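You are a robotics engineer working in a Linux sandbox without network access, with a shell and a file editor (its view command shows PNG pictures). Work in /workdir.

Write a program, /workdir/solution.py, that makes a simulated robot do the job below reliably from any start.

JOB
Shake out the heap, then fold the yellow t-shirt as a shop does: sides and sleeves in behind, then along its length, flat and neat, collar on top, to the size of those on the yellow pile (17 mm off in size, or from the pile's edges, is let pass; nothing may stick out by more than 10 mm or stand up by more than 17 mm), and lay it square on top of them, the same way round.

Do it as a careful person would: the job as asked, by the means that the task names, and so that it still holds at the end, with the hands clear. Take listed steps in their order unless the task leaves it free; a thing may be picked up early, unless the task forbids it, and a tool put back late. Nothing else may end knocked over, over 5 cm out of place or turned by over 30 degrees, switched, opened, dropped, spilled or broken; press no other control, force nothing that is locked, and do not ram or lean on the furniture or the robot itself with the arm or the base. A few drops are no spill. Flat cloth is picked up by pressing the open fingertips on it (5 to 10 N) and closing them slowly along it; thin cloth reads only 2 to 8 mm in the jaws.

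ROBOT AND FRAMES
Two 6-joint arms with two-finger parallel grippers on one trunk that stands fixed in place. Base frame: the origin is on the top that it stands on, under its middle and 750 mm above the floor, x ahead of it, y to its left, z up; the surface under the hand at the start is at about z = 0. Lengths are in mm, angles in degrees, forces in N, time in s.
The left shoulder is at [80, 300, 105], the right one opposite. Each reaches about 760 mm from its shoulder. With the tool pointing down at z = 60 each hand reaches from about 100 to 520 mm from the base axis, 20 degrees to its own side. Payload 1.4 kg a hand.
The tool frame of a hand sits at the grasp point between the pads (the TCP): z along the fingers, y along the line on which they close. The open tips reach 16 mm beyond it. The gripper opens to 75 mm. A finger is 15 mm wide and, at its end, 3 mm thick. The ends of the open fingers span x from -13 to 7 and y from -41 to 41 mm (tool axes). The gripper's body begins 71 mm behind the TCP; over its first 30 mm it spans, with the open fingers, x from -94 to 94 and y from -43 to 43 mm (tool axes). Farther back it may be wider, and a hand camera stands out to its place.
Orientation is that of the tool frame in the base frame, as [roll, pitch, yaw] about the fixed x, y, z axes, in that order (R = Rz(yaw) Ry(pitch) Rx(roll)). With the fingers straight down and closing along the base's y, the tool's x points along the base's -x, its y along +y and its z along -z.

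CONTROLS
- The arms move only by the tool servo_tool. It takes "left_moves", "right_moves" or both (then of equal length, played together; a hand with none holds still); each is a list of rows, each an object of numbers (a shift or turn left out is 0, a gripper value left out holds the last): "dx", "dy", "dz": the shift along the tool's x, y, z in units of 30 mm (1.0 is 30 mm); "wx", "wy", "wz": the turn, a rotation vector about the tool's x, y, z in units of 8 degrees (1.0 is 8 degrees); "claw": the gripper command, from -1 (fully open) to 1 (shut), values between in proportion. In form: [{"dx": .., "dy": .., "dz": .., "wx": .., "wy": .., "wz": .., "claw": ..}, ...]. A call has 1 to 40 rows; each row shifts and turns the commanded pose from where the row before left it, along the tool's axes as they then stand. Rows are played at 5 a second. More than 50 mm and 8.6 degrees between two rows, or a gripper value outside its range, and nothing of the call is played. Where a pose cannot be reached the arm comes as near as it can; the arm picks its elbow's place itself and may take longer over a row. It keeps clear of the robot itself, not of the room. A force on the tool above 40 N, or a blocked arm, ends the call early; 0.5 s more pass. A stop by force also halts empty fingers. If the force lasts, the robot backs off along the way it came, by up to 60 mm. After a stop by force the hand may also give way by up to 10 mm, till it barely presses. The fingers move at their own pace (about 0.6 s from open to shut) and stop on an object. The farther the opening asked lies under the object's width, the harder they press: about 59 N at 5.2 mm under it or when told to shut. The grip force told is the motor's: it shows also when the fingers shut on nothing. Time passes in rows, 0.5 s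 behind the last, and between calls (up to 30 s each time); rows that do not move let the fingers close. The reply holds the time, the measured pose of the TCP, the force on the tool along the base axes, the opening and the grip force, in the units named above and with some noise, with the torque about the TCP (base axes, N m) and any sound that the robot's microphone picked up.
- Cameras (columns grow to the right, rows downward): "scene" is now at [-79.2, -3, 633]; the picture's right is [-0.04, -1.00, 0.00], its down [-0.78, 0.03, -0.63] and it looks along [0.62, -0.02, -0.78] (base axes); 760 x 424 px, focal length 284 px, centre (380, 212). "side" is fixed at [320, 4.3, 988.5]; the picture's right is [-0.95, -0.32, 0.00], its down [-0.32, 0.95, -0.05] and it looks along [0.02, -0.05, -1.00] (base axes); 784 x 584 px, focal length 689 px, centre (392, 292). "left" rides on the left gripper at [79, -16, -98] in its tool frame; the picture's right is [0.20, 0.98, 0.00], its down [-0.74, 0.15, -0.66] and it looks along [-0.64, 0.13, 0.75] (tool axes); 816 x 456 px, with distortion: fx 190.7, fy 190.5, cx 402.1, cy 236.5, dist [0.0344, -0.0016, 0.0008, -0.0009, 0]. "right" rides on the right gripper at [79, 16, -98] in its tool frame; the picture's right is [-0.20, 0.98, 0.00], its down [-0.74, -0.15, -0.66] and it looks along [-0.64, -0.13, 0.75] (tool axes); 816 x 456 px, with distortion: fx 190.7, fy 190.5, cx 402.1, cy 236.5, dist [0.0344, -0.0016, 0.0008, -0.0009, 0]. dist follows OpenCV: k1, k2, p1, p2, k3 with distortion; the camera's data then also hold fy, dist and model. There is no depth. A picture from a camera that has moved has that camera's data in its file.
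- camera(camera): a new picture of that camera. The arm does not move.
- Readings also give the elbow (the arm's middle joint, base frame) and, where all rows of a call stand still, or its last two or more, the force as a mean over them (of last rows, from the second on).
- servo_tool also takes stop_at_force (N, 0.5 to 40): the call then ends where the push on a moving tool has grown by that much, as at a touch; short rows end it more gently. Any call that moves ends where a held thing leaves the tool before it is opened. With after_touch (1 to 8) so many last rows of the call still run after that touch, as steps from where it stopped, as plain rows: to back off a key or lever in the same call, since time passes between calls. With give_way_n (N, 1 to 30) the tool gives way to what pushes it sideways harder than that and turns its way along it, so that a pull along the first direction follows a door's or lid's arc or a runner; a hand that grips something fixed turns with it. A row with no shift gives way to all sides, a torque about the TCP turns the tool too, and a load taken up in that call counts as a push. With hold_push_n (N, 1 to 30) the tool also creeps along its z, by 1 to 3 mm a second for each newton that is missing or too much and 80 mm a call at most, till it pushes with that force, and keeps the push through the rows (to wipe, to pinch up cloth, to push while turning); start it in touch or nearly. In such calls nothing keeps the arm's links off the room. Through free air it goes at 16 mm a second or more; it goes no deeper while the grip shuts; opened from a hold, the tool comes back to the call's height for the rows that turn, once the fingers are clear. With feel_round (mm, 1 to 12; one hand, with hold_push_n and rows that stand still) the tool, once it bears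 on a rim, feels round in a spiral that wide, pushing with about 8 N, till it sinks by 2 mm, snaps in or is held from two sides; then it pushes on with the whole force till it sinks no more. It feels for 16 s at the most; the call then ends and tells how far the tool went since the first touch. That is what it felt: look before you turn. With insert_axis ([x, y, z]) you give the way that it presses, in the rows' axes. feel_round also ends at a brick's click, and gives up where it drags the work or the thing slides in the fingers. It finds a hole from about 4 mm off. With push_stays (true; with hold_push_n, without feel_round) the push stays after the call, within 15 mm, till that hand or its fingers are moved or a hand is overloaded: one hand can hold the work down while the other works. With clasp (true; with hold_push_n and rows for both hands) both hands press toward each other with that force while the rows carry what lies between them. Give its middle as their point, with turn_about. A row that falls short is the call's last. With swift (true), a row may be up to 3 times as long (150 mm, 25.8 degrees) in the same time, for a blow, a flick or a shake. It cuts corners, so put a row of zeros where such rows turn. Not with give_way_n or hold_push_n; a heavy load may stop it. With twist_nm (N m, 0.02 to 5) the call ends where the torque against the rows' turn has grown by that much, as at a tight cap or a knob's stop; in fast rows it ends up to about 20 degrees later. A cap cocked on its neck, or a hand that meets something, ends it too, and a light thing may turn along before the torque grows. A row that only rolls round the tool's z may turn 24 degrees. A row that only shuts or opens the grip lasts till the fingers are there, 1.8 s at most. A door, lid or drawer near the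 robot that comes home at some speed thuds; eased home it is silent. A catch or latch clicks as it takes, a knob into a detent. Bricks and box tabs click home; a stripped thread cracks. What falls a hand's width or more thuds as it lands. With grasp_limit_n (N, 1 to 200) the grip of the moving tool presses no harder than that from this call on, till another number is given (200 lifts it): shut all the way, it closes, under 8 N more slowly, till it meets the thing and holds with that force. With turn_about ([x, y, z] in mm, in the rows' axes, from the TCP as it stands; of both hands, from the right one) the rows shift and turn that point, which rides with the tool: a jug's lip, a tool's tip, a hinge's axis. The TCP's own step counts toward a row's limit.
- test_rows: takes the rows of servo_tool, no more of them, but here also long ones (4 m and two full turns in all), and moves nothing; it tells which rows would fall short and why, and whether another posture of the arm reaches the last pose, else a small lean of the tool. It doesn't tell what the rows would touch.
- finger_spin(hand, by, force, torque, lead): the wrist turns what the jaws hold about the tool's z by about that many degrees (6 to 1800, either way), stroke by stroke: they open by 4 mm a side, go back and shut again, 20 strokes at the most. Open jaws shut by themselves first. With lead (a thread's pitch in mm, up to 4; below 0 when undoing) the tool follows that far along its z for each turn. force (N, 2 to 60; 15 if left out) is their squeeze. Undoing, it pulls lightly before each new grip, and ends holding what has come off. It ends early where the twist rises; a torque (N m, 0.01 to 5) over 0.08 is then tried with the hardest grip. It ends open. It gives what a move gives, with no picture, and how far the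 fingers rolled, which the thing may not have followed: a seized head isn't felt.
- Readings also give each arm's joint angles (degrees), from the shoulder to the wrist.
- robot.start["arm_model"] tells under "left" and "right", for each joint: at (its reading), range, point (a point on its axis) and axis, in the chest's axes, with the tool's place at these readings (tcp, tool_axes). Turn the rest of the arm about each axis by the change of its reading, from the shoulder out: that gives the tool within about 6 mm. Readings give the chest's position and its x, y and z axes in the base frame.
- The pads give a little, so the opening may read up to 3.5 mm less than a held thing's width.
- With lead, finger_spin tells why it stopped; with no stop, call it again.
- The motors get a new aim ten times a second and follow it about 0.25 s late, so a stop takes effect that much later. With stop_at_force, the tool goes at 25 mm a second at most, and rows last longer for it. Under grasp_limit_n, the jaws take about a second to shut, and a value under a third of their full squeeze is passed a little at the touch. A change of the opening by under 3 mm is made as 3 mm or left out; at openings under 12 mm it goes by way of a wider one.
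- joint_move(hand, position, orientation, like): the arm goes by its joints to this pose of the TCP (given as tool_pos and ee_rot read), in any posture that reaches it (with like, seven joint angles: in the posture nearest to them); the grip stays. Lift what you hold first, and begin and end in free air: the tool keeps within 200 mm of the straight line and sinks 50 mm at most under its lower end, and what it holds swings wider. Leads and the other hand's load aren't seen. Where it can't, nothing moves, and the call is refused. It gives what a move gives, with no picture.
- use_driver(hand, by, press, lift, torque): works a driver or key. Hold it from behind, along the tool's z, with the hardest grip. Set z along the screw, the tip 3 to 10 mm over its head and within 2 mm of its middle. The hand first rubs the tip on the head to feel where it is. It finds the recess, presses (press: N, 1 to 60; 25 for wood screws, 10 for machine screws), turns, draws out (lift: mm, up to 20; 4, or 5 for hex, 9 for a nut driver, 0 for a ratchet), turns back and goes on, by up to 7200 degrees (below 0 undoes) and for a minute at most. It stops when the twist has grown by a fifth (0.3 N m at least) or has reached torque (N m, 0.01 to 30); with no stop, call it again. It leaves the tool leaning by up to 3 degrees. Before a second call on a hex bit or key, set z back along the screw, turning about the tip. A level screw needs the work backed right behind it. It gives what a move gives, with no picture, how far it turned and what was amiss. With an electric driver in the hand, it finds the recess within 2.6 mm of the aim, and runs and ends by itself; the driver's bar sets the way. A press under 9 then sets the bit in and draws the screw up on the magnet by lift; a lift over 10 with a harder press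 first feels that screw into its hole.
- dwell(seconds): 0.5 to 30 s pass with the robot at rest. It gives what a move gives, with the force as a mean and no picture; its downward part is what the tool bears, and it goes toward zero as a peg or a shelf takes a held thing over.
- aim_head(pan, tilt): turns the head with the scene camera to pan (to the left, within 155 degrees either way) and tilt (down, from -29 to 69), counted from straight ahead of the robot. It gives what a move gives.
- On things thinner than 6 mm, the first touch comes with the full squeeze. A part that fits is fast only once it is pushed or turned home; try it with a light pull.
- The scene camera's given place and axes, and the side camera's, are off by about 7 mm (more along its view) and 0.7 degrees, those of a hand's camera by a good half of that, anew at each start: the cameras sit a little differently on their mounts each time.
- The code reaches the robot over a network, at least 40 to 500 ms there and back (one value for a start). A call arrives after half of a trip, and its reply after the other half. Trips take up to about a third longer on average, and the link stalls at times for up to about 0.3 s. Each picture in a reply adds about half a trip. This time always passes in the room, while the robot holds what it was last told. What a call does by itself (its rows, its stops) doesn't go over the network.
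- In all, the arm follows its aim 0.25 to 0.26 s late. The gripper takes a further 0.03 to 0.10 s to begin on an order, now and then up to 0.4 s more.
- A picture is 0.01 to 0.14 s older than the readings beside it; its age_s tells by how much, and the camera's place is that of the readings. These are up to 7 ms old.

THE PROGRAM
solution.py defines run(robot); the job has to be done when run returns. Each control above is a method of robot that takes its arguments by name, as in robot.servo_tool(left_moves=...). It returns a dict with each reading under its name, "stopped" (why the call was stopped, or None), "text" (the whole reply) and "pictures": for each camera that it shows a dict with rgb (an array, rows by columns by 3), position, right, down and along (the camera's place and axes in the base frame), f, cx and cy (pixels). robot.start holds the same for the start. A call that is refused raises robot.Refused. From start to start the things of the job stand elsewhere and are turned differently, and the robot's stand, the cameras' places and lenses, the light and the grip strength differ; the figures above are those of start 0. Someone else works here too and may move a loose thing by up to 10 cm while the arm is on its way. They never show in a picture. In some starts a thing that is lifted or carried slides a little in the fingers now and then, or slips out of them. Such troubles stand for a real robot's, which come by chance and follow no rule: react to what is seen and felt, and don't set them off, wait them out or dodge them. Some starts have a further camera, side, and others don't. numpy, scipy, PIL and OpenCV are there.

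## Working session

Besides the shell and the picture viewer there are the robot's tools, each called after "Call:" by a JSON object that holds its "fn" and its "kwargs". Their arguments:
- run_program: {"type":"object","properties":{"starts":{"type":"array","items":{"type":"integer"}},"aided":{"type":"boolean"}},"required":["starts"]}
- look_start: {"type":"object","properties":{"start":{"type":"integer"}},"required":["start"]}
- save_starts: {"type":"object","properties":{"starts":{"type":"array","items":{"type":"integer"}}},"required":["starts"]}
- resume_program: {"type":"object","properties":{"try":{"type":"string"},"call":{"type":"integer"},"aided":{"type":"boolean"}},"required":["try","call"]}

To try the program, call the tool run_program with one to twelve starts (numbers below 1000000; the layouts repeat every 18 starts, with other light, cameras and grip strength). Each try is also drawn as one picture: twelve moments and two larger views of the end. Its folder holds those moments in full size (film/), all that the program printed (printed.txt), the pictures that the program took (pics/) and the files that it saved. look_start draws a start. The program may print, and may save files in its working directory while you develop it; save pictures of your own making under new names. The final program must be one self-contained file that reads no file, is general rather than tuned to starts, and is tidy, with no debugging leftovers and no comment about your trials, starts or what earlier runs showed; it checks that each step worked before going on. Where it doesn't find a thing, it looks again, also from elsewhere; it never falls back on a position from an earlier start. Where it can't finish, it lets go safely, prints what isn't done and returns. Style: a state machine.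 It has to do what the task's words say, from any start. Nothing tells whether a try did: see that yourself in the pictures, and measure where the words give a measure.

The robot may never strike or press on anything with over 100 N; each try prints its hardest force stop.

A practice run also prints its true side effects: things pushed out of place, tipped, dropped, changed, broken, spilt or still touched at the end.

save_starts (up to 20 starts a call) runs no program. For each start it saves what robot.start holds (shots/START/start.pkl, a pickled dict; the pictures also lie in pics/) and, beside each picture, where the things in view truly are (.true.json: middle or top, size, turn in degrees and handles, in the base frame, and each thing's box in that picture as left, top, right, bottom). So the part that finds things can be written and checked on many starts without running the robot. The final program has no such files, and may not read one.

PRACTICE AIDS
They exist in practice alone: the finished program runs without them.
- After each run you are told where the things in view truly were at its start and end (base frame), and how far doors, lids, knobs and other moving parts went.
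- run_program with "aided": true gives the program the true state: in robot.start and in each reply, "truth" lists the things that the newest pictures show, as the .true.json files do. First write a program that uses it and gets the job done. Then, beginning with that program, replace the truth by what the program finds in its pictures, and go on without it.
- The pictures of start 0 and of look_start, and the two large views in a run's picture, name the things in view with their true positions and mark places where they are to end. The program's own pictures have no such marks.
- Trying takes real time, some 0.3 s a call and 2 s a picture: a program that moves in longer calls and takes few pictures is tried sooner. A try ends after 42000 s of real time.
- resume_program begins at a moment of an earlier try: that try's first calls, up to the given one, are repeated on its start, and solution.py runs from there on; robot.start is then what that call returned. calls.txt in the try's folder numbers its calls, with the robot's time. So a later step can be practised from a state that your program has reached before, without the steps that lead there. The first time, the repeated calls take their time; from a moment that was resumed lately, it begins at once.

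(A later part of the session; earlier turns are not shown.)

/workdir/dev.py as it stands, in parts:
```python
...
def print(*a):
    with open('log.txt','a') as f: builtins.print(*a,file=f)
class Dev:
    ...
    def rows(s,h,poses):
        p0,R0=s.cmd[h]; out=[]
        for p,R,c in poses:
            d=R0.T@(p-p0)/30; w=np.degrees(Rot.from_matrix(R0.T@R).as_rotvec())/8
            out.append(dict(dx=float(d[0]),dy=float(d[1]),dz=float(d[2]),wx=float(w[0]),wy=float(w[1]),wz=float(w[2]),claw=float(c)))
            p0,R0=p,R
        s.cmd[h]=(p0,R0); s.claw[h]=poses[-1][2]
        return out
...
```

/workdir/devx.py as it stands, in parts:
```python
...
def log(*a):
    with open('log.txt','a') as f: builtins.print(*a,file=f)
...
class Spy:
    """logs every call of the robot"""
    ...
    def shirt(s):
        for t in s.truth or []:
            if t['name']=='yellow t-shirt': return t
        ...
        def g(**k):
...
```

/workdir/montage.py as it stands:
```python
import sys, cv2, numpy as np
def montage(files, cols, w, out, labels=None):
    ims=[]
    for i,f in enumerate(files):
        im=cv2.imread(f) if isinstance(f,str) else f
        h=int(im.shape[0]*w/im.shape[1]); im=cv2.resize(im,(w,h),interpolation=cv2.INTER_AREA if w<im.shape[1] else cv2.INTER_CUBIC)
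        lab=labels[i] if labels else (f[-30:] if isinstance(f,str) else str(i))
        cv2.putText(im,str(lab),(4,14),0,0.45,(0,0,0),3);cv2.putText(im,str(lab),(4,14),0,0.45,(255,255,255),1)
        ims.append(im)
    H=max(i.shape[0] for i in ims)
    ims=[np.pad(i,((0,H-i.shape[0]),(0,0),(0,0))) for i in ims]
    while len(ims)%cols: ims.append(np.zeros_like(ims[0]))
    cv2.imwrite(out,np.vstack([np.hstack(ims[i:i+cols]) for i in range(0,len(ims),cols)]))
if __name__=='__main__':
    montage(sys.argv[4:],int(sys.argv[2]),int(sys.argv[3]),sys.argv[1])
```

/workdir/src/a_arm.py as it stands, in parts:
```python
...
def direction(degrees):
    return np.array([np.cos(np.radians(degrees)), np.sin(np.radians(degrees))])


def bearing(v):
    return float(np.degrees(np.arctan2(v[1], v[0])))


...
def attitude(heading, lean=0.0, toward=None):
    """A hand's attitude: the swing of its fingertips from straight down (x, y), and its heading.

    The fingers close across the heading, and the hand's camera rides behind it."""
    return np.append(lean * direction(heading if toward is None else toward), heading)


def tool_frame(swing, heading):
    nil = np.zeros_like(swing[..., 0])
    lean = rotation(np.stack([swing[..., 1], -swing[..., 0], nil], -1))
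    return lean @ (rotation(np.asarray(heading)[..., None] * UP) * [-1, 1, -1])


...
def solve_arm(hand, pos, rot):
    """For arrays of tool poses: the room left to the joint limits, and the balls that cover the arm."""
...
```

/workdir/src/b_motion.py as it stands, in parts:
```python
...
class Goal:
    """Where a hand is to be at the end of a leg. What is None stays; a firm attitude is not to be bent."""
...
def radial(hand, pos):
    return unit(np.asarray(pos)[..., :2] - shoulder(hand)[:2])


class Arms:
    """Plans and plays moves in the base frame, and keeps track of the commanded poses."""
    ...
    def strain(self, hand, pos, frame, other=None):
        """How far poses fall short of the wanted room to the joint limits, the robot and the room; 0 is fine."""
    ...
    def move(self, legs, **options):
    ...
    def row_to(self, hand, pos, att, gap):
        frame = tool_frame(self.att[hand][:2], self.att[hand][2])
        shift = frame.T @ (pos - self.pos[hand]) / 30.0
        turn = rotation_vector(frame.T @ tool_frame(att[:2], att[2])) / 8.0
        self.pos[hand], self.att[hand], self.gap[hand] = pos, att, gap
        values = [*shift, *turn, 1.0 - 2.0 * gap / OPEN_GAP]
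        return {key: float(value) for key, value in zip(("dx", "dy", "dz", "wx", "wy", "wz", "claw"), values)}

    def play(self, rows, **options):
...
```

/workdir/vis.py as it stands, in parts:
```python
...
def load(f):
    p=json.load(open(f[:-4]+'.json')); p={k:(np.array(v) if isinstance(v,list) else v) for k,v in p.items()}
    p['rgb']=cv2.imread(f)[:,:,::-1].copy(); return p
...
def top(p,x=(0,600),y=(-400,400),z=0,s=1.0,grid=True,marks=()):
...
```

View /workdir/v/a.png

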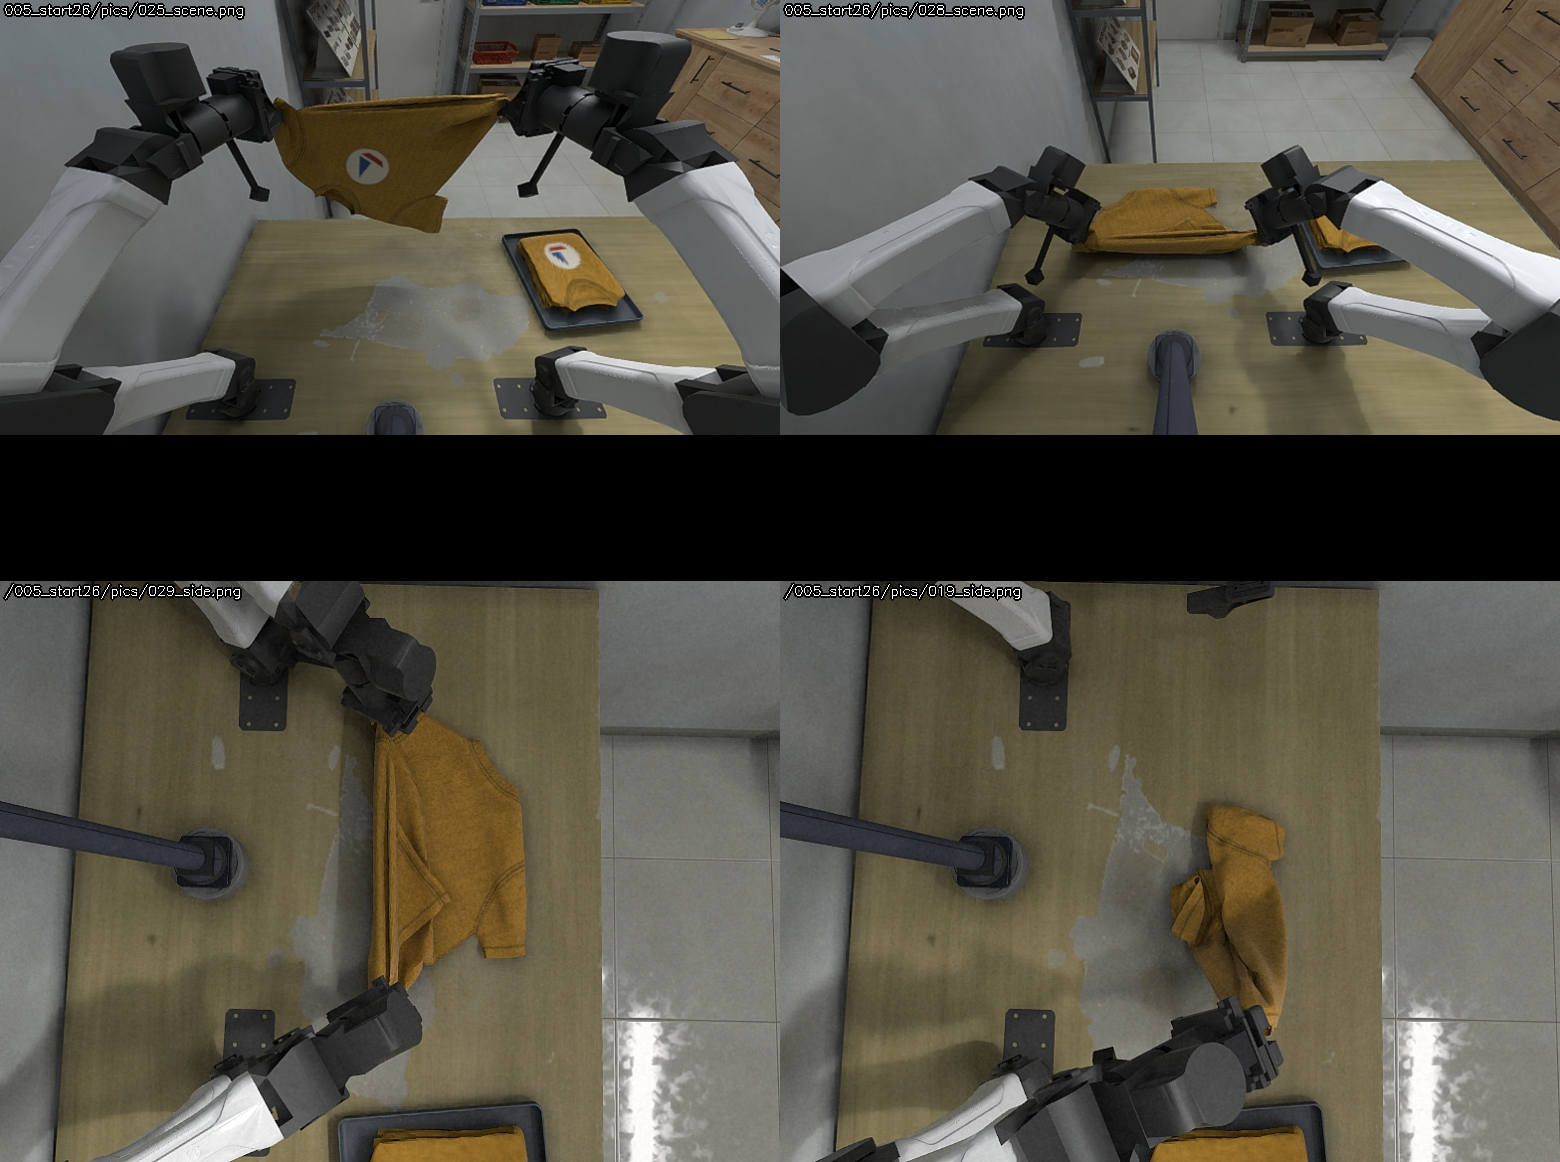

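```bash
cd /workdir && cat >> devx.py <<'EOF'
def slot(n):
    """a distinct number for each of the runs started together"""
    for i in range(n):
        try:
            os.close(os.open(f'/workdir/slots/{i}',os.O_CREAT|os.O_EXCL)); return i
        except FileExistsError: pass
    return 0
def begin(robot):
    r=Spy(robot); a=Arms(r); r.arms=a; return r,a
def easy(a,h,pos,heading=None,lean0=0):
    pos=np.array(pos,float); b=bearing(radial(h,pos)) if heading is None else heading
    leans=np.arange(lean0,125,2.5)
    fr=tool_frame(leans[:,None]*direction(b),np.full(len(leans),b))
    s=a.strain(h,pos,fr); return attitude(b,leans[np.argmin(s+leans*1e-4)])
def G(a,h,pos,heading=None,lean0=0,gap=None,firm=False): return Goal(np.array(pos,float),easy(a,h,pos,heading,lean0),gap,firm)
def pinch(a,spots,gap=45,z=1,z0=0):
    """spots: hand -> (xy, heading)"""
    at_={h:easy(a,h,at(xy,60),hd,0) for h,(xy,hd) in spots.items()}
    L=lambda zz,g=None,**k: Leg({h:Goal(at(xy,zz+z0),at_[h],g,True) for h,(xy,hd) in spots.items()},**k)
    return [L(65,gap),L(24,pace=25),L(z,pace=13),L(z,0.0,rows=2)]
def corners(r): return np.array(r.shirt()['own_corners'],float)
def shake(a,hands,amp=100,k=2):
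    tops={h:a.pos[h].copy() for h in hands}; rows={h:[] for h in hands}
    for i in range(k):
        for dz in (-amp,0):
            for h in hands: rows[h].append(a.row_to(h,tops[h]+[0,0,dz],a.att[h],a.gap[h]))
    a.play(rows,swift=True)
EOF
mkdir -p slots && rm -f slots/* && cat > solution.py <<'EOF'
exec(open('/workdir/devx.py').read())
def run(robot):
    v=slot(4); r,a=begin(robot); log('variant',v,time.time())
    r.camera(camera='scene'); c=corners(r)
    a.move([Leg({'left':Goal(gap=45)}),Leg({'left':Goal(a.pos['left']+[0,10,80])}),Leg({'left':G(a,'left',[380,-40,150],None,20)})]+pinch(a,{'left':(c[3,:2]+[-5,5],-60)}))
    r.camera(camera='side')
    half=[140,148][v%2]
    a.move([Leg({'left':Goal(at(a.pos['left'],90))}),Leg({'left':G(a,'left',[400,50,250],None,50),'right':G(a,'right',[330,-190,250],None,50)}),
            Leg({'left':G(a,'left',[400,half,510],None,85),'right':G(a,'right',[400,-half,510],None,85)})])
    r.aim_head(pan=0,tilt=45); r.camera(camera='scene')
    shake(a,HANDS); r.camera(camera='scene')
    def both(x,z,lean,**k): return Leg({h:G(a,h,[x,SIDE[h]*half,z],None,lean) for h in HANDS},**k)
    if v%2==0:
        a.move([both(470,440,75),both(300,200,40),both(150,50,10)])
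    else:
        a.move([both(470,380,75),both(400,200,40),both(300,70,20),both(130,45,10)])
    r.aim_head(pan=0,tilt=58); r.camera(camera='scene'); r.camera(camera='side')
    a.move([Leg({h:Goal(gap=40) for h in HANDS}),Leg({h:Goal(a.pos[h]+[10,0,90]) for h in HANDS}),Leg({h:G(a,h,[330,SIDE[h]*350,200],None,30) for h in HANDS})])
    r.camera(camera='scene'); r.camera(camera='side'); log(time.time())
EOF
```

```text
(no output)
```

Call:
{"fn": "resume_program", "kwargs": {"try": "005_start26", "call": 24, "aided": true}}

```text
start 26: the program ran to its end; ended at 67 s after 15 calls; force stops 0; side effects: none; picture: runs/008_start26/film.png
truly, at the start (base frame, mm): yellow t-shirt middle [366.0, -66.0, 33.0], its own corners (two of the hem, then the upper outer ends) [[378.0, -44.0, 1.0], [378.0, -96.0, 2.0], [414.0, -143.0, 1.0], [309.0, -27.0, 1.0]], the middle of its top edge [373.0, -91.0, 69.0], 18% lying open; folded yellow t-shirt middle [338.0, -446.0, 35.0], turned 96.0 degrees; folded yellow t-shirt middle [334.0, -445.0, 14.0], turned 95.0 degrees; stock tray middle [337.0, -443.0, 11.0], turned 96.0 degrees
truly, at the end (base frame, mm): yellow t-shirt middle [243.0, 34.0, 9.0], its own corners (two of the hem, then the upper outer ends) [[158.0, -123.0, 3.0], [219.0, -145.0, 5.0], [480.0, -9.0, 8.0], [158.0, 130.0, 21.0]], the middle of its top edge [327.0, 200.0, 3.0], 63% lying open; folded yellow t-shirt middle [338.0, -446.0, 35.0], turned 96.0 degrees; folded yellow t-shirt middle [334.0, -445.0, 14.0], turned 95.0 degrees; stock tray middle [337.0, -443.0, 11.0], turned 96.0 degrees
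```

Call:
{"fn": "resume_program", "kwargs": {"try": "005_start26", "call": 24, "aided": true}}

```text
start 26: the program ran to its end; ended at 68 s after 15 calls; force stops 0; side effects: none; picture: runs/009_start26/film.png
truly, at the start (base frame, mm): yellow t-shirt middle [366.0, -66.0, 33.0], its own corners (two of the hem, then the upper outer ends) [[378.0, -44.0, 1.0], [378.0, -96.0, 2.0], [414.0, -143.0, 1.0], [309.0, -27.0, 1.0]], the middle of its top edge [373.0, -91.0, 69.0], 18% lying open; folded yellow t-shirt middle [338.0, -446.0, 35.0], turned 96.0 degrees; folded yellow t-shirt middle [334.0, -445.0, 14.0], turned 95.0 degrees; stock tray middle [337.0, -443.0, 11.0], turned 96.0 degrees
truly, at the end (base frame, mm): yellow t-shirt middle [232.0, 36.0, 9.0], its own corners (two of the hem, then the upper outer ends) [[155.0, -97.0, 6.0], [230.0, -174.0, 7.0], [438.0, -8.0, 8.0], [137.0, 134.0, 16.0]], the middle of its top edge [316.0, 205.0, 2.0], 68% lying open; folded yellow t-shirt middle [338.0, -446.0, 35.0], turned 96.0 degrees; folded yellow t-shirt middle [334.0, -445.0, 14.0], turned 95.0 degrees; stock tray middle [337.0, -443.0, 11.0], turned 96.0 degrees
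```

```bash
cd /workdir && cat runs/008_start26/log.txt runs/009_start26/log.txt; ls runs/008_start26/pics; python3 montage.py v/a.png 3 600 $(ls runs/008_start26/pics/*.png | tail -7 | grep -v XX) $(ls runs/009_start26/pics/*.png | tail -2)
```

```text
variant 0 1798771324.5115232
#1 [2s t=] camera scene  [[236, -219, 73], [329, -48, 18], [229, 211, 72], [413, -99, 1]] n[402, 146, 10] open 0.5 top 100.0
#2 [56s t=49.8] servo_tool   | l19 [411, -97, 22] e[3, -3, 21] a[11, -19, -60] F[0, 0, 8] g4.8/56
#3 [58s t=] camera side  [[236, -219, 74], [339, -64, 22], [272, 177, 23], [421, -105, 4]] n[403, 126, 8] open 0.52 top 89.0
#4 [102s t=54.0] servo_tool   | l15 [397, 129, 505] e[-3, -11, -5] a[77, -36, -25] F[-2, -1, -3] g4.8/56 | r15 [399, -135, 504] e[-1, 5, -6] a[77, 36, 25] F[-3, -1, -6] g3.8/46
#5 [114s t=55.2] aim_head  
#6 [116s t=] camera scene  [[407, -147, 503], [426, -142, 343], [393, -25, 112], [416, 119, 503]] n[448, 147, 270] open 0.13 top 533.0
#7 [133s t=57.0] servo_tool   | l4 [399, 127, 502] e[-1, -13, -8] a[77, -36, -25] F[-1, 1, -3] g4.8/56 | r4 [399, -136, 511] e[-1, 4, 1] a[77, 36, 25] F[-2, -2, -5] g3.8/46
#8 [134s t=] camera scene  [[408, -144, 509], [430, -125, 347], [407, -34, 115], [419, 117, 501]] n[450, 152, 268] open 0.14 top 536.0
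#9 [179s t=61.5] servo_tool   | l17 [151, 133, 49] e[1, -7, -1] a[0, 0, -61] F[0, 2, 0] g4.8/56 | r17 [152, -133, 48] e[2, 7, -2] a[2, 4, 53] F[1, 2, 1] g3.5/46
#10 [195s t=62.8] aim_head  
#11 [197s t=] camera scene  [[157, -142, 30], [223, -147, 5], [479, -9, 8], [163, 131, 26]] n[326, 200, 4] open 0.6 top 50.0
#12 [200s t=] camera side  [[157, -142, 30], [223, -147, 5], [479, -9, 8], [163, 131, 26]] n[326, 200, 4] open 0.6 top 50.0
#13 [223s t=66.5] servo_tool   | l13 [326, 351, 203] e[-4, 1, 3] a[29, 5, 10] F[-1, -1, 0] g39.7/0 | r13 [327, -352, 199] e[-3, -2, -1] a[29, -5, -10] F[1, 0, 2] g39.7/0
#14 [223s t=] camera scene  [[158, -123, 3], [219, -145, 5], [480, -9, 8], [158, 130, 21]] n[327, 200, 3] open 0.63 top 47.0
#15 [224s t=] camera side  [[158, -123, 3], [219, -145, 5], [480, -9, 8], [158, 130, 21]] n[327, 200, 3] open 0.63 top 47.0
1798771548.308217
variant 1 1798771572.073596
#1 [2s t=] camera scene  [[236, -219, 73], [329, -48, 18], [229, 211, 72], [413, -99, 1]] n[402, 146, 10] open 0.5 top 100.0
#2 [46s t=49.8] servo_tool   | l19 [411, -97, 22] e[3, -3, 21] a[11, -19, -60] F[0, 0, 8] g4.8/56
#3 [48s t=] camera side  [[236, -219, 74], [339, -64, 22], [272, 177, 23], [421, -105, 4]] n[403, 126, 8] open 0.52 top 89.0
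#4 [91s t=54.0] servo_tool   | l16 [398, 135, 503] e[-2, -13, -7] a[78, -35, -24] F[-2, 0, -6] g4.8/56 | r16 [397, -142, 504] e[-3, 6, -6] a[78, 35, 24] F[-2, -1, -5] g3.8/46
#5 [101s t=55.2] aim_head  
#6 [103s t=] camera scene  [[408, -150, 504], [421, -149, 344], [388, -30, 114], [417, 125, 501]] n[445, 149, 268] open 0.13 top 531.0
#7 [120s t=57.1] servo_tool   | l4 [399, 134, 503] e[-1, -14, -7] a[78, -35, -24] F[1, 0, 0] g4.8/56 | r4 [399, -143, 510] e[-1, 5, 0] a[78, 35, 24] F[1, 0, 5] g3.8/46
#8 [121s t=] camera scene  [[410, -150, 498], [429, -143, 347], [406, -31, 115], [419, 125, 501]] n[441, 160, 267] open 0.13 top 534.0
#9 [177s t=62.0] servo_tool   | l19 [132, 136, 42] e[2, -12, -3] a[-2, 5, -65] F[0, -3, 1] g4.8/56 | r19 [134, -136, 43] e[4, 12, -2] a[0, 0, 49] F[2, 4, 0] g3.5/46
#10 [190s t=63.2] aim_head  
#11 [191s t=] camera scene  [[135, -143, 21], [242, -178, 7], [437, -8, 8], [143, 134, 19]] n[312, 203, 4] open 0.64 top 45.0
#12 [194s t=] camera side  [[135, -143, 21], [242, -178, 7], [437, -8, 8], [143, 134, 19]] n[312, 203, 4] open 0.64 top 45.0
#13 [211s t=67.2] servo_tool   | l14 [326, 351, 203] e[-4, 1, 3] a[34, 6, 10] F[1, 0, 1] g39.7/0 | r14 [328, -352, 200] e[-2, -2, 0] a[29, -5, -10] F[-3, 1, -3] g39.7/0
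#14 [212s t=] camera scene  [[155, -97, 6], [230, -174, 7], [438, -8, 8], [137, 134, 16]] n[316, 205, 2] open 0.68 top 46.0
#15 [213s t=] camera side  [[155, -97, 6], [230, -174, 7], [438, -8, 8], [137, 134, 16]] n[316, 205, 2] open 0.68 top 46.0
1798771784.8192952
031_side.json
031_side.png
032_scene.json
032_scene.png
035_side.json
035_side.png
039_scene.json
039_scene.png
041_scene.json
041_scene.png
045_scene.json
045_scene.png
046_side.json
046_side.png
048_scene.json
048_scene.png
049_side.json
049_side.png
```

View /workdir/v/a.png

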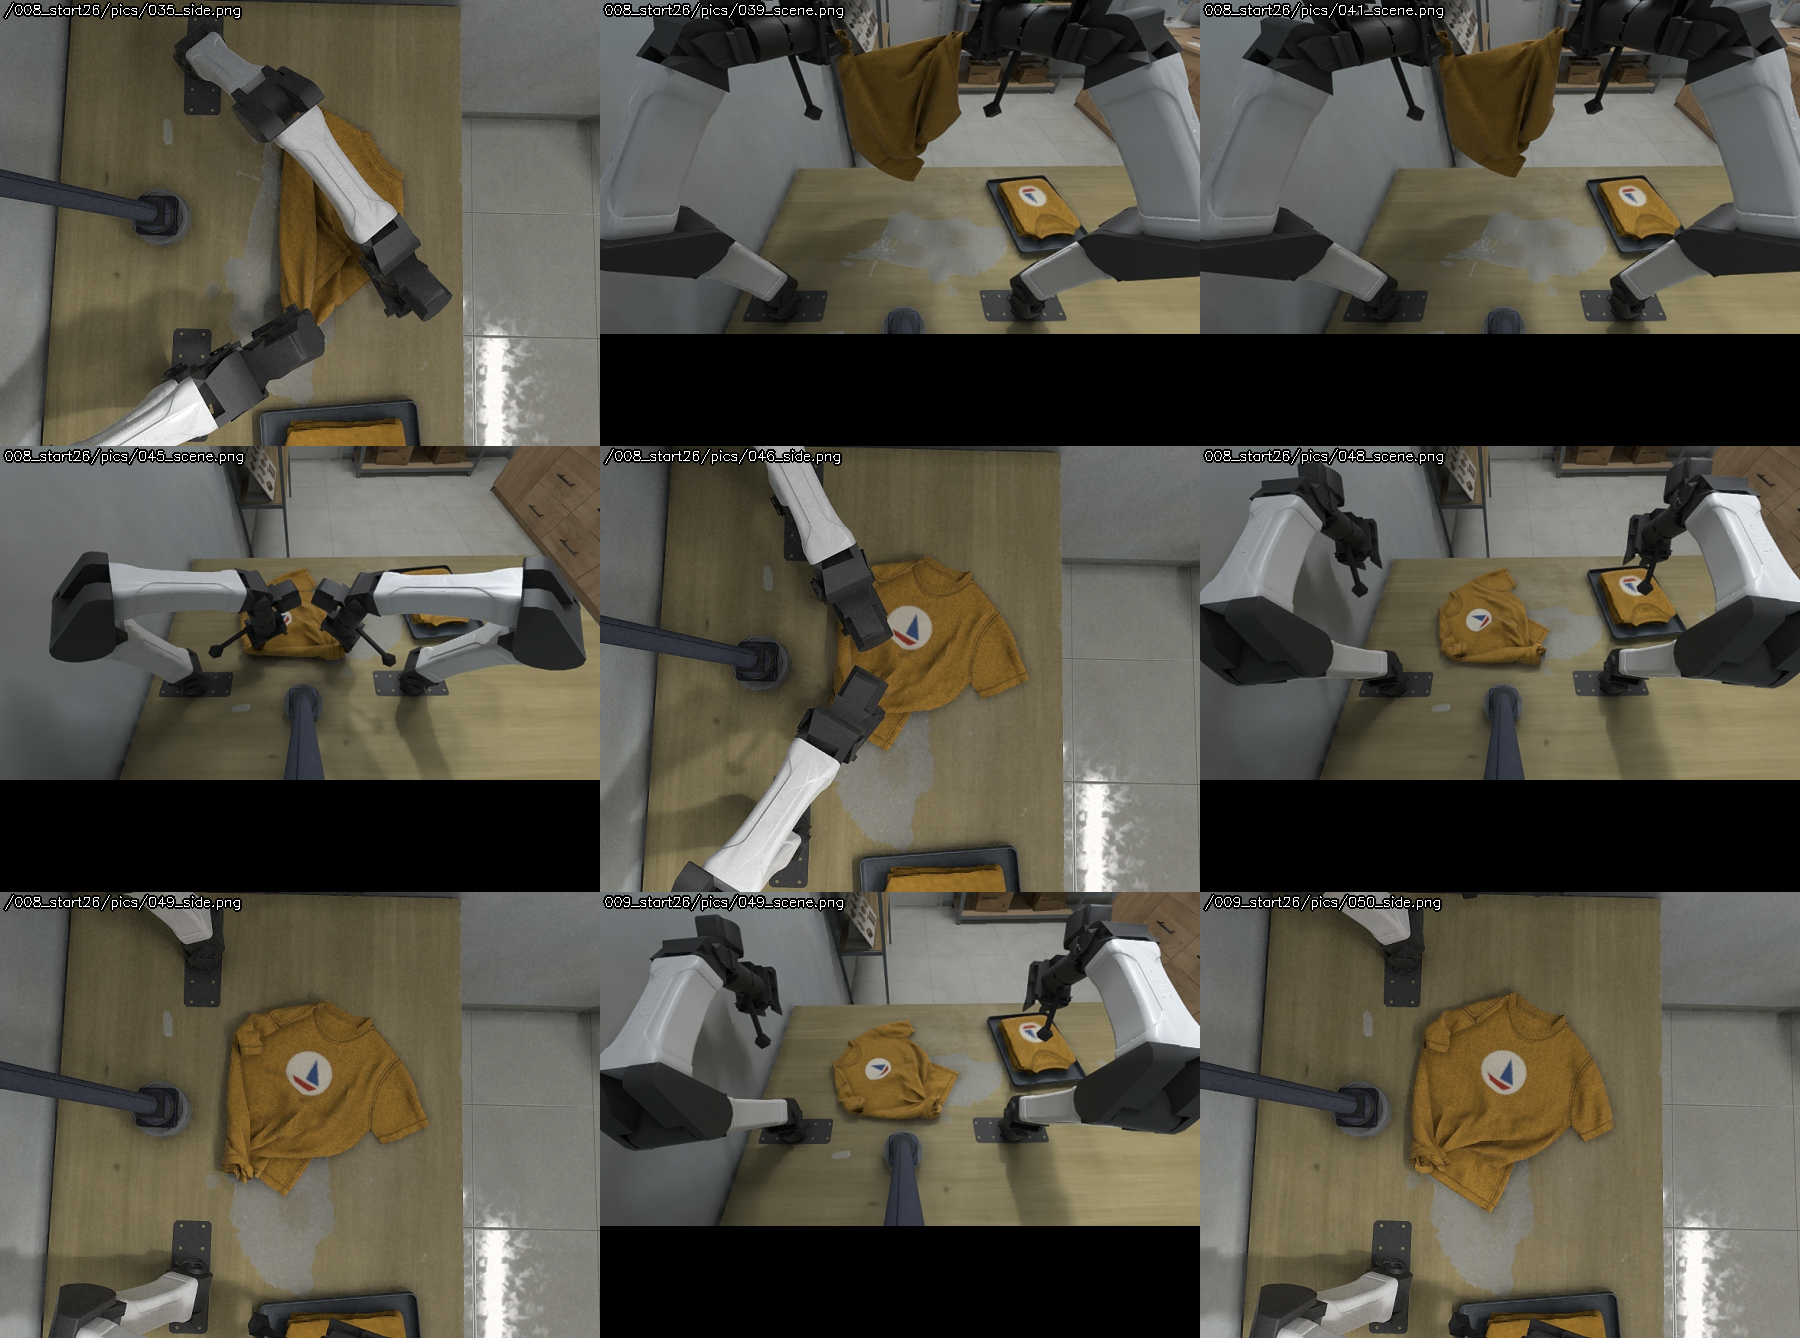

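```bash
cd /workdir && python3 -c "
from vis import *; from montage import montage
a=top(load('runs/005_start26/pics/029_side.png'),(100,520),(-260,280),3,0.6,marks=[[236,-219],[329,-48],[229,211],[413,-99],[402,146]])
b=top(load('runs/008_start26/pics/049_side.png'),(100,520),(-260,280),3,0.6,marks=[[158,-123],[219,-145],[480,-9],[158,130],[327,200]])
montage([a,b],2,900,'v/a.png')"
```

```text
(no output)
```

View /workdir/v/a.png

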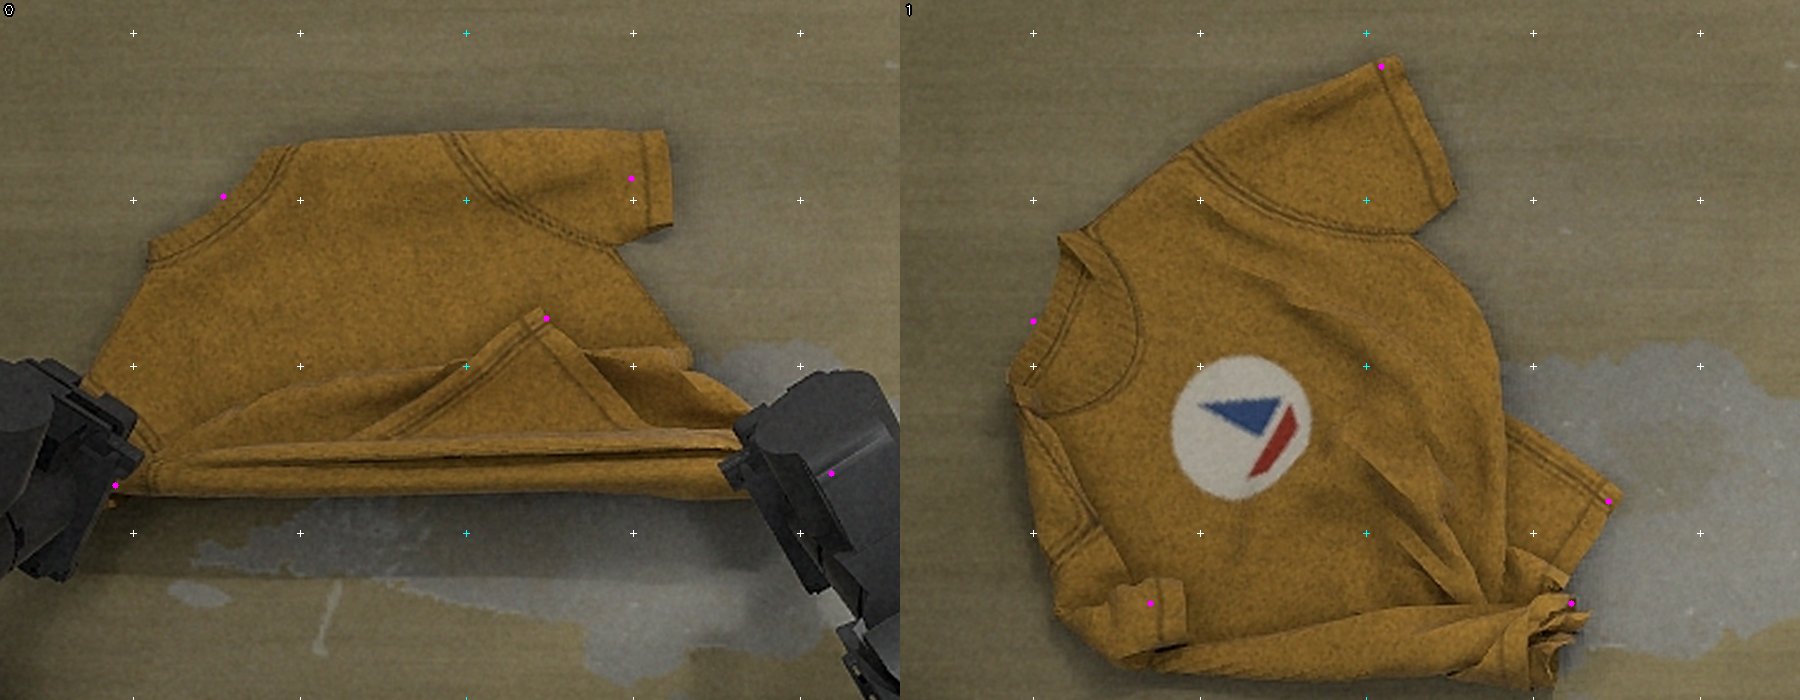

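```bash
cd /workdir && rm -f slots/* && cat > solution.py <<'EOF'
exec(open('/workdir/devx.py').read())
def run(robot):
    r,a=begin(robot)
    a.move([Leg({h:Goal(at(a.pos[h],30)) for h in HANDS}),Leg({h:Goal(gap=45) for h in HANDS}),Leg({h:Goal(at(a.pos[h],110)) for h in HANDS}),Leg({h:G(a,h,[330,SIDE[h]*350,200],None,30) for h in HANDS})])
    r.camera(camera='side'); r.camera(camera='scene')
    a.move([Leg({'left':G(a,'left',[300,230,120],-25),'right':G(a,'right',[400,-20,120],60,15)})]+pinch(a,{'left':((297,212),-25),'right':((430,30),65)},gap=40))
    r.camera(camera='side')
    half=112
    def both(x,z,lean,hd=60,**k): return Leg({h:G(a,h,[x,SIDE[h]*half,z],-SIDE[h]*hd,lean) for h in HANDS},**k)
    a.move([Leg({h:Goal(at(a.pos[h],70)) for h in HANDS}),both(330,250,45,45),both(330,460,85,45)])
    r.aim_head(pan=0,tilt=45); r.camera(camera='scene')
    shake(a,HANDS); r.camera(camera='scene')
    a.move([both(200,450,75,60),both(110,400,60,75),both(120,330,45,75)])
    r.camera(camera='side')
    a.move([both(330,130,30,60),both(420,50,20,50),both(440,30,20,50)])
    r.aim_head(pan=0,tilt=58)
    a.move([Leg({h:Goal(gap=40) for h in HANDS}),Leg({h:Goal(a.pos[h]+[0,0,90]) for h in HANDS}),Leg({h:G(a,h,[330,SIDE[h]*370,220],None,30) for h in HANDS})])
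    r.camera(camera='scene'); r.camera(camera='side')
EOF
cat > fake.py <<'EOF'
"""dry run of solution.py: kinematics only"""
import sys,numpy as np
from scipy.spatial.transform import Rotation as R_
class Fake:
    class Refused(Exception): pass
    def __init__(s,l=(232,203,85),r=(230,-202,85),gap=4,truth=None):
        s.p={'left':np.array(l,float),'right':np.array(r,float)}; s.R={h:R_.from_euler('xyz',[180,0,180],degrees=True).as_matrix() for h in s.p}; s.g={h:gap for h in s.p}; s.t=0; s.truth=truth; s.start=s.rd()
    def rd(s):
        d=dict(t=round(s.t,1),stopped=None,text='',pictures={},truth=s.truth)
        for h in s.p: d.update({h+'_tool_pos':s.p[h].tolist(),h+'_ee_rot':R_.from_matrix(s.R[h]).as_euler('xyz',degrees=True).tolist(),h+'_finger_gap':round(s.g[h],1),h+'_grip_force':0,h+'_wrist_force':[0,0,0]})
        return d
    def servo_tool(s,**k):
        for h in s.p:
            for row in k.get(h+'_moves',[]):
                d=np.array([row[x] for x in('dx','dy','dz')])*30; w=np.array([row[x] for x in('wx','wy','wz')])*8
                m=3 if k.get('swift') else 1
                assert np.linalg.norm(d)<=50*m and np.linalg.norm(w)<=8.6*m,(d,w)
                s.p[h]=s.p[h]+s.R[h]@d; s.R[h]=s.R[h]@R_.from_rotvec(w,degrees=True).as_matrix(); s.g[h]=max(4,(1-row['claw'])*37.5)
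        s.t+=0.5+0.2*max(len(k.get(h+'_moves',[])) for h in s.p); return s.rd()
    def __getattr__(s,n): return lambda **k: s.rd()
if __name__=='__main__':
    import os; os.makedirs('/tmp/f_start0',exist_ok=True); os.chdir('/tmp/f_start0'); open('log.txt','w')
    ns={}; exec(open('/workdir/solution.py').read(),ns)
    try: ns['run'](Fake(*eval(sys.argv[1]) if len(sys.argv)>1 else ()))
    finally: print(open('log.txt').read())
EOF
python3 fake.py
```

```text
#1 [0s t=2.5] servo_tool   | l10 [330, 350, 200] e[0, 0, 0] a[29, 5, 10] F[0, 0, 0] g45.0/0 | r10 [330, -350, 200] e[0, 0, 0] a[29, -5, -10] F[0, 0, 0] g45.0/0
   >> 
#2 [0s t=2.5] camera side 
#3 [0s t=2.5] camera scene 
#4 [0s t=6.6] servo_tool   | l18 [297, 212, 1] e[0, 0, 0] a[0, 0, -25] F[0, 0, 0] g4/0 | r18 [430, 30, 1] e[0, 0, 0] a[6, 14, 65] F[0, 0, 0] g4/0
   >> 
#5 [0s t=6.6] camera side 
#6 [0s t=9.9] servo_tool   | l14 [330, 112, 460] e[0, 0, 0] a[60, -60, -45] F[0, 0, 0] g4/0 | r14 [330, -112, 460] e[0, 0, 0] a[60, 60, 45] F[0, 0, 0] g4/0
   >> 
#7 [0s t=9.9] aim_head  
#8 [0s t=9.9] camera scene 
#9 [0s t=11.2] servo_tool   | l4 [330, 112, 460] e[0, 0, 0] a[60, -60, -45] F[0, 0, 0] g4/0 | r4 [330, -112, 460] e[0, 0, 0] a[60, 60, 45] F[0, 0, 0] g4/0
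   >> 
#10 [0s t=11.2] camera scene 
#11 [0s t=13.7] servo_tool   | l10 [120, 112, 330] e[0, 0, 0] a[12, -46, -75] F[0, 0, 0] g4/0 | r10 [120, -112, 330] e[0, 0, 0] a[12, 46, 75] F[0, 0, 0] g4/0
   >> 
#12 [0s t=13.7] camera side 
#13 [0s t=16.4] servo_tool   | l11 [440, 112, 30] e[0, 0, 0] a[13, -15, -50] F[0, 0, 0] g4/0 | r11 [440, -112, 30] e[0, 0, 0] a[13, 15, 50] F[0, 0, 0] g4/0
   >> 
#14 [0s t=16.4] aim_head  
#15 [0s t=19.3] servo_tool   | l12 [330, 370, 220] e[0, 0, 0] a[29, 8, 15] F[0, 0, 0] g40.0/0 | r12 [330, -370, 220] e[0, 0, 0] a[29, -8, -15] F[0, 0, 0] g40.0/0
   >> 
#16 [0s t=19.3] camera scene 
#17 [0s t=19.3] camera side 
```

Call:
{"fn": "resume_program", "kwargs": {"try": "005_start26", "call": 24, "aided": true}}

```text
start 26: the program crashed; ended at 70 s after 11 calls; force stops 0; side effects: rs tee is still touched; picture: runs/010_start26/film.png
truly, at the start (base frame, mm): yellow t-shirt middle [366.0, -66.0, 33.0], its own corners (two of the hem, then the upper outer ends) [[378.0, -44.0, 1.0], [378.0, -96.0, 2.0], [414.0, -143.0, 1.0], [309.0, -27.0, 1.0]], the middle of its top edge [373.0, -91.0, 69.0], 18% lying open; folded yellow t-shirt middle [338.0, -446.0, 35.0], turned 96.0 degrees; folded yellow t-shirt middle [334.0, -445.0, 14.0], turned 95.0 degrees; stock tray middle [337.0, -443.0, 11.0], turned 96.0 degrees
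truly, at the end (base frame, mm): yellow t-shirt middle [218.0, -18.0, 281.0], its own corners (two of the hem, then the upper outer ends) [[158.0, -131.0, 70.0], [220.0, 91.0, 60.0], [235.0, 115.0, 309.0], [271.0, -118.0, 339.0]], the middle of its top edge [250.0, 8.0, 442.0], 15% lying open
Traceback (most recent call last):
  File "solution.py", line 13, in run
    a.move([both(200,450,75,60),both(110,400,60,75),both(120,330,45,75)])
    ~~~~~~^^^^^^^^^^^^^^^^^^^^^^^^^^^^^^^^^^^^^^^^^^^^^^^^^^^^^^^^^^^^^^^
  File "/workdir/src/b_motion.py", line 161, in move
    self.play(rows, **options)
    ~~~~~~~~~^^^^^^^^^^^^^^^^^
  File "/workdir/src/b_motion.py", line 185, in play
    raise Trouble("a move ended short of its goal")
<run_path>.Trouble: a move ended short of its goal
```

```bash
cd /workdir && cat > show.py <<'EOF'
import sys,glob,os
from montage import montage
from vis import *
run=glob.glob(f'runs/{sys.argv[1]}*')[0]; n=int(sys.argv[2]); cols=int(sys.argv[3]) if len(sys.argv)>3 else 3
fs=sorted(glob.glob(run+'/pics/*.png'))[-n:]
ims=[]
for f in fs:
    if 'side' in f: ims.append(top(load(f),(0,560),(-420,420),3,1.2))
    else: ims.append(cv2.imread(f))
montage(ims,cols,1800//cols,'v/a.png',[os.path.basename(f) for f in fs])
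if os.path.exists(run+'/log.txt'): print(open(run+'/log.txt').read())
EOF
python3 show.py 010 8
```

```text
#1 [19s t=47.1] servo_tool   | l14 [327, 350, 201] e[-3, 0, 1] a[25, 5, 10] F[-3, -1, -3] g44.5/0 | r14 [328, -351, 200] e[-2, -1, 0] a[25, -5, -10] F[-2, 1, -2] g45.4/0
#2 [20s t=] camera side  [[220, -233, 17], [327, -48, 21], [228, 212, 26], [413, -99, 1]] n[403, 147, 10] open 0.57 top 38.0
#3 [20s t=] camera scene  [[220, -233, 17], [327, -48, 21], [228, 212, 26], [413, -99, 1]] n[403, 147, 10] open 0.57 top 38.0
#4 [93s t=61.3] servo_tool   | l18 [292, 212, 16] e[-5, 0, 15] a[0, 0, -25] F[-1, -2, 12] g2.9/12 | r18 [431, 30, 20] e[1, 0, 20] a[6, 14, 65] F[-1, 0, 8] g3.8/15
#5 [94s t=] camera side  [[220, -233, 17], [331, -47, 22], [233, 215, 26], [421, -87, 1]] n[404, 147, 14] open 0.55 top 38.0
#6 [123s t=65.2] servo_tool   | l14 [328, 105, 450] e[-2, -7, -10] a[60, -60, -45] F[2, -1, 4] g2.6/12 | r14 [329, -108, 453] e[-1, 4, -7] a[60, 60, 45] F[0, 1, -2] g3.8/15
#7 [131s t=66.4] aim_head  
#8 [133s t=] camera scene  [[287, -93, 80], [336, 98, 75], [360, 111, 325], [369, -113, 343]] n[359, 8, 464] open 0.12 top 480.0
#9 [145s t=68.2] servo_tool   | l4 [332, 105, 454] e[2, -7, -6] a[60, -60, -45] F[0, -1, -1] g2.6/11 | r4 [332, -109, 456] e[2, 3, -4] a[60, 60, 45] F[2, -1, 3] g3.8/14
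#10 [146s t=] camera scene  [[314, -97, 80], [350, 101, 77], [359, 114, 325], [375, -125, 347]] n[363, 7, 467] open 0.12 top 482.0
#11 [159s t=69.9] servo_tool  stopped in row 5 (left hand): the arm was blocked (forearm on something outside); the commanded pose is now the measured one | l10 [227, 108, 441] e[107, -4, 111] a[12, -46, -75] F[2, 1, 3] g2.6/11 | r10 [221, -111, 444] e[101, 1, 114] a[12, 46, 75] F[-1, 2, 0] g3.8/14
   >> the left forearm leant on something, up to 41 N / hardest press of base, trunk or arm so far: 34 N / stops so far: 1 / stopped in row 5 (left hand): the arm was blocked (forearm on something outside); the commanded pose is now the measured one
```

View /workdir/v/a.png

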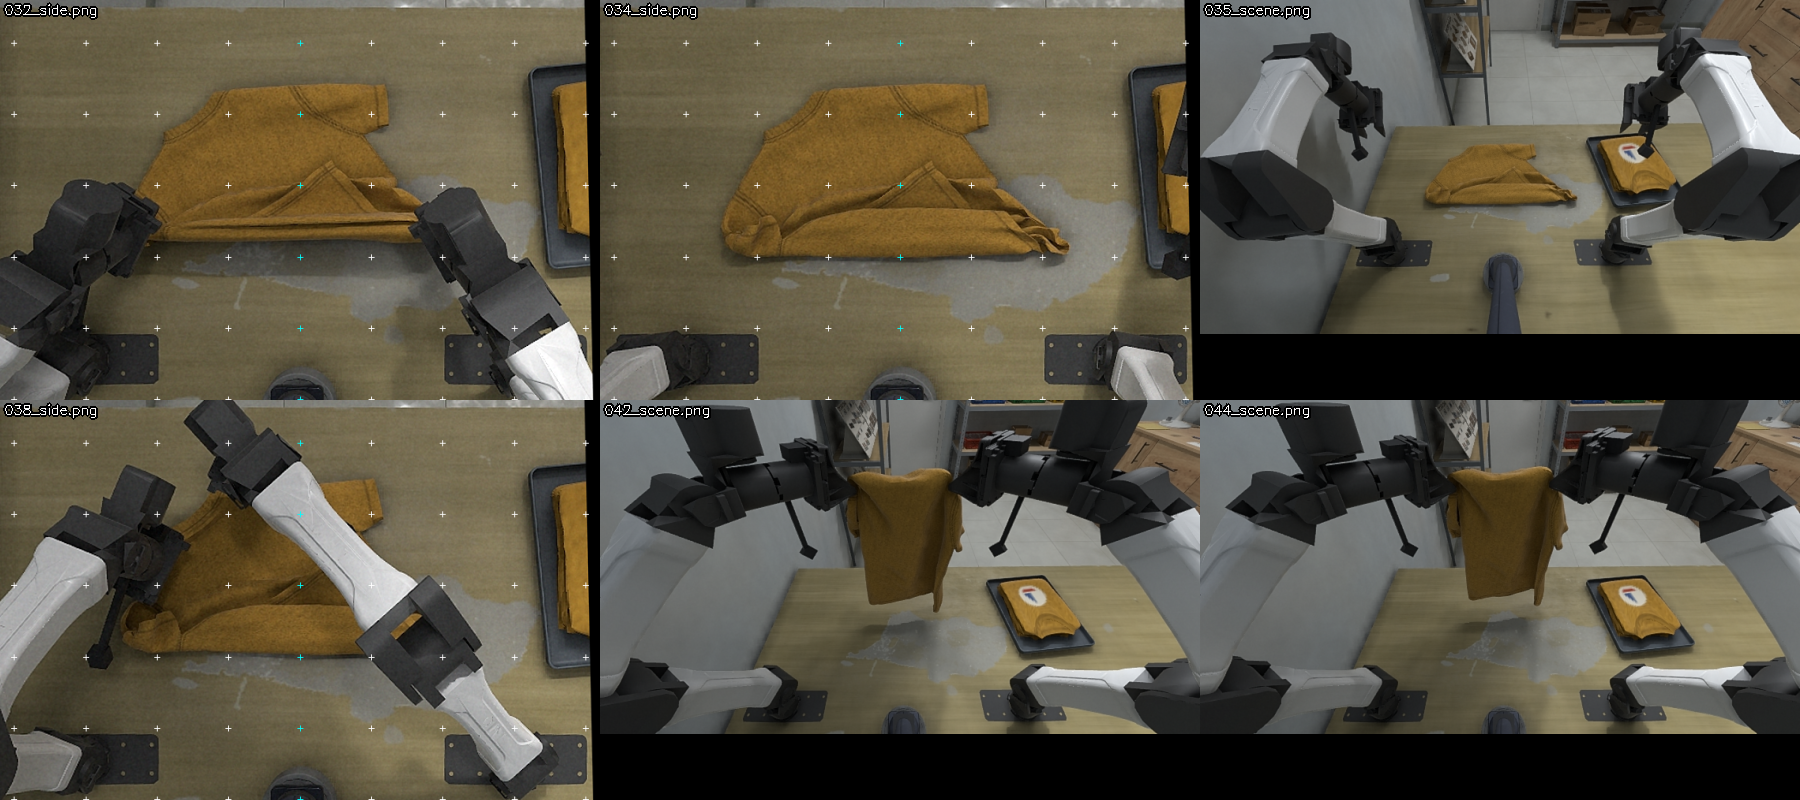

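```bash
cd /workdir && cat runs/010_start26/calls.txt | tail -13; python3 -c "
exec(open('devx.py').read())
print(solve_arm('left',np.array([227,108,441.]),tool_frame(attitude(-55,80)[:2],-55))[1][8:])
print(solve_arm('left',np.array([328,105,450.]),tool_frame(attitude(-45,85)[:2],-45))[1][8:])
from vis import *; from montage import montage
ims=[top(load(glob.glob(f'shots/{i}/pics/*side.png')[0]),(-350,750),(-700,800),0,4) for i in range(18)]
montage(ims,5,375,'v/a.png')
"; cat > solution.py <<'EOF'
exec(open('/workdir/devx.py').read())
def run(robot):
    r,a=begin(robot)
    half=112
    def both(x,z,lean,hd=45,**k): return Leg({h:G(a,h,[x,SIDE[h]*half,z],-SIDE[h]*hd,lean) for h in HANDS},**k)
    a.move([both(470,440,75,30),both(480,370,65,30),both(170,60,10,50),both(130,30,5,55)])
    r.aim_head(pan=0,tilt=58)
    a.move([Leg({h:Goal(gap=40) for h in HANDS}),Leg({h:Goal(a.pos[h]+[0,0,90]) for h in HANDS}),Leg({h:G(a,h,[330,SIDE[h]*350,220],None,30) for h in HANDS})])
    r.camera(camera='scene'); r.camera(camera='side')
EOF
```

```text
23 43.3 s camera
24 43.5 s camera
25 47.1 s servo_tool
26 47.2 s camera
27 47.4 s camera
28 61.3 s servo_tool
29 61.4 s camera
30 65.2 s servo_tool
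31 66.4 s aim_head
32 66.5 s camera
33 68.2 s servo_tool
34 68.3 s camera
35 69.9 s servo_tool
[[137.4 235.9 513.2]
 [146.  228.8 574.2]
 [ 81.4 282.3 526.5]
 [ 42.2 314.7 459.6]
 [  3.  347.2 392.7]
 [-36.2 379.6 325.7]
 [  1.  348.8 252.1]
 [ 38.2 318.  178.6]]
[[213.6 219.4 508.3]
 [218.6 216.8 570.1]
 [148.3 253.7 515.1]
 [ 93.  282.7 458.8]
 [ 37.8 311.7 402.4]
 [-17.5 340.7 346.1]
 [ 14.2 324.  265.7]
 [ 46.  307.4 185.4]]
```

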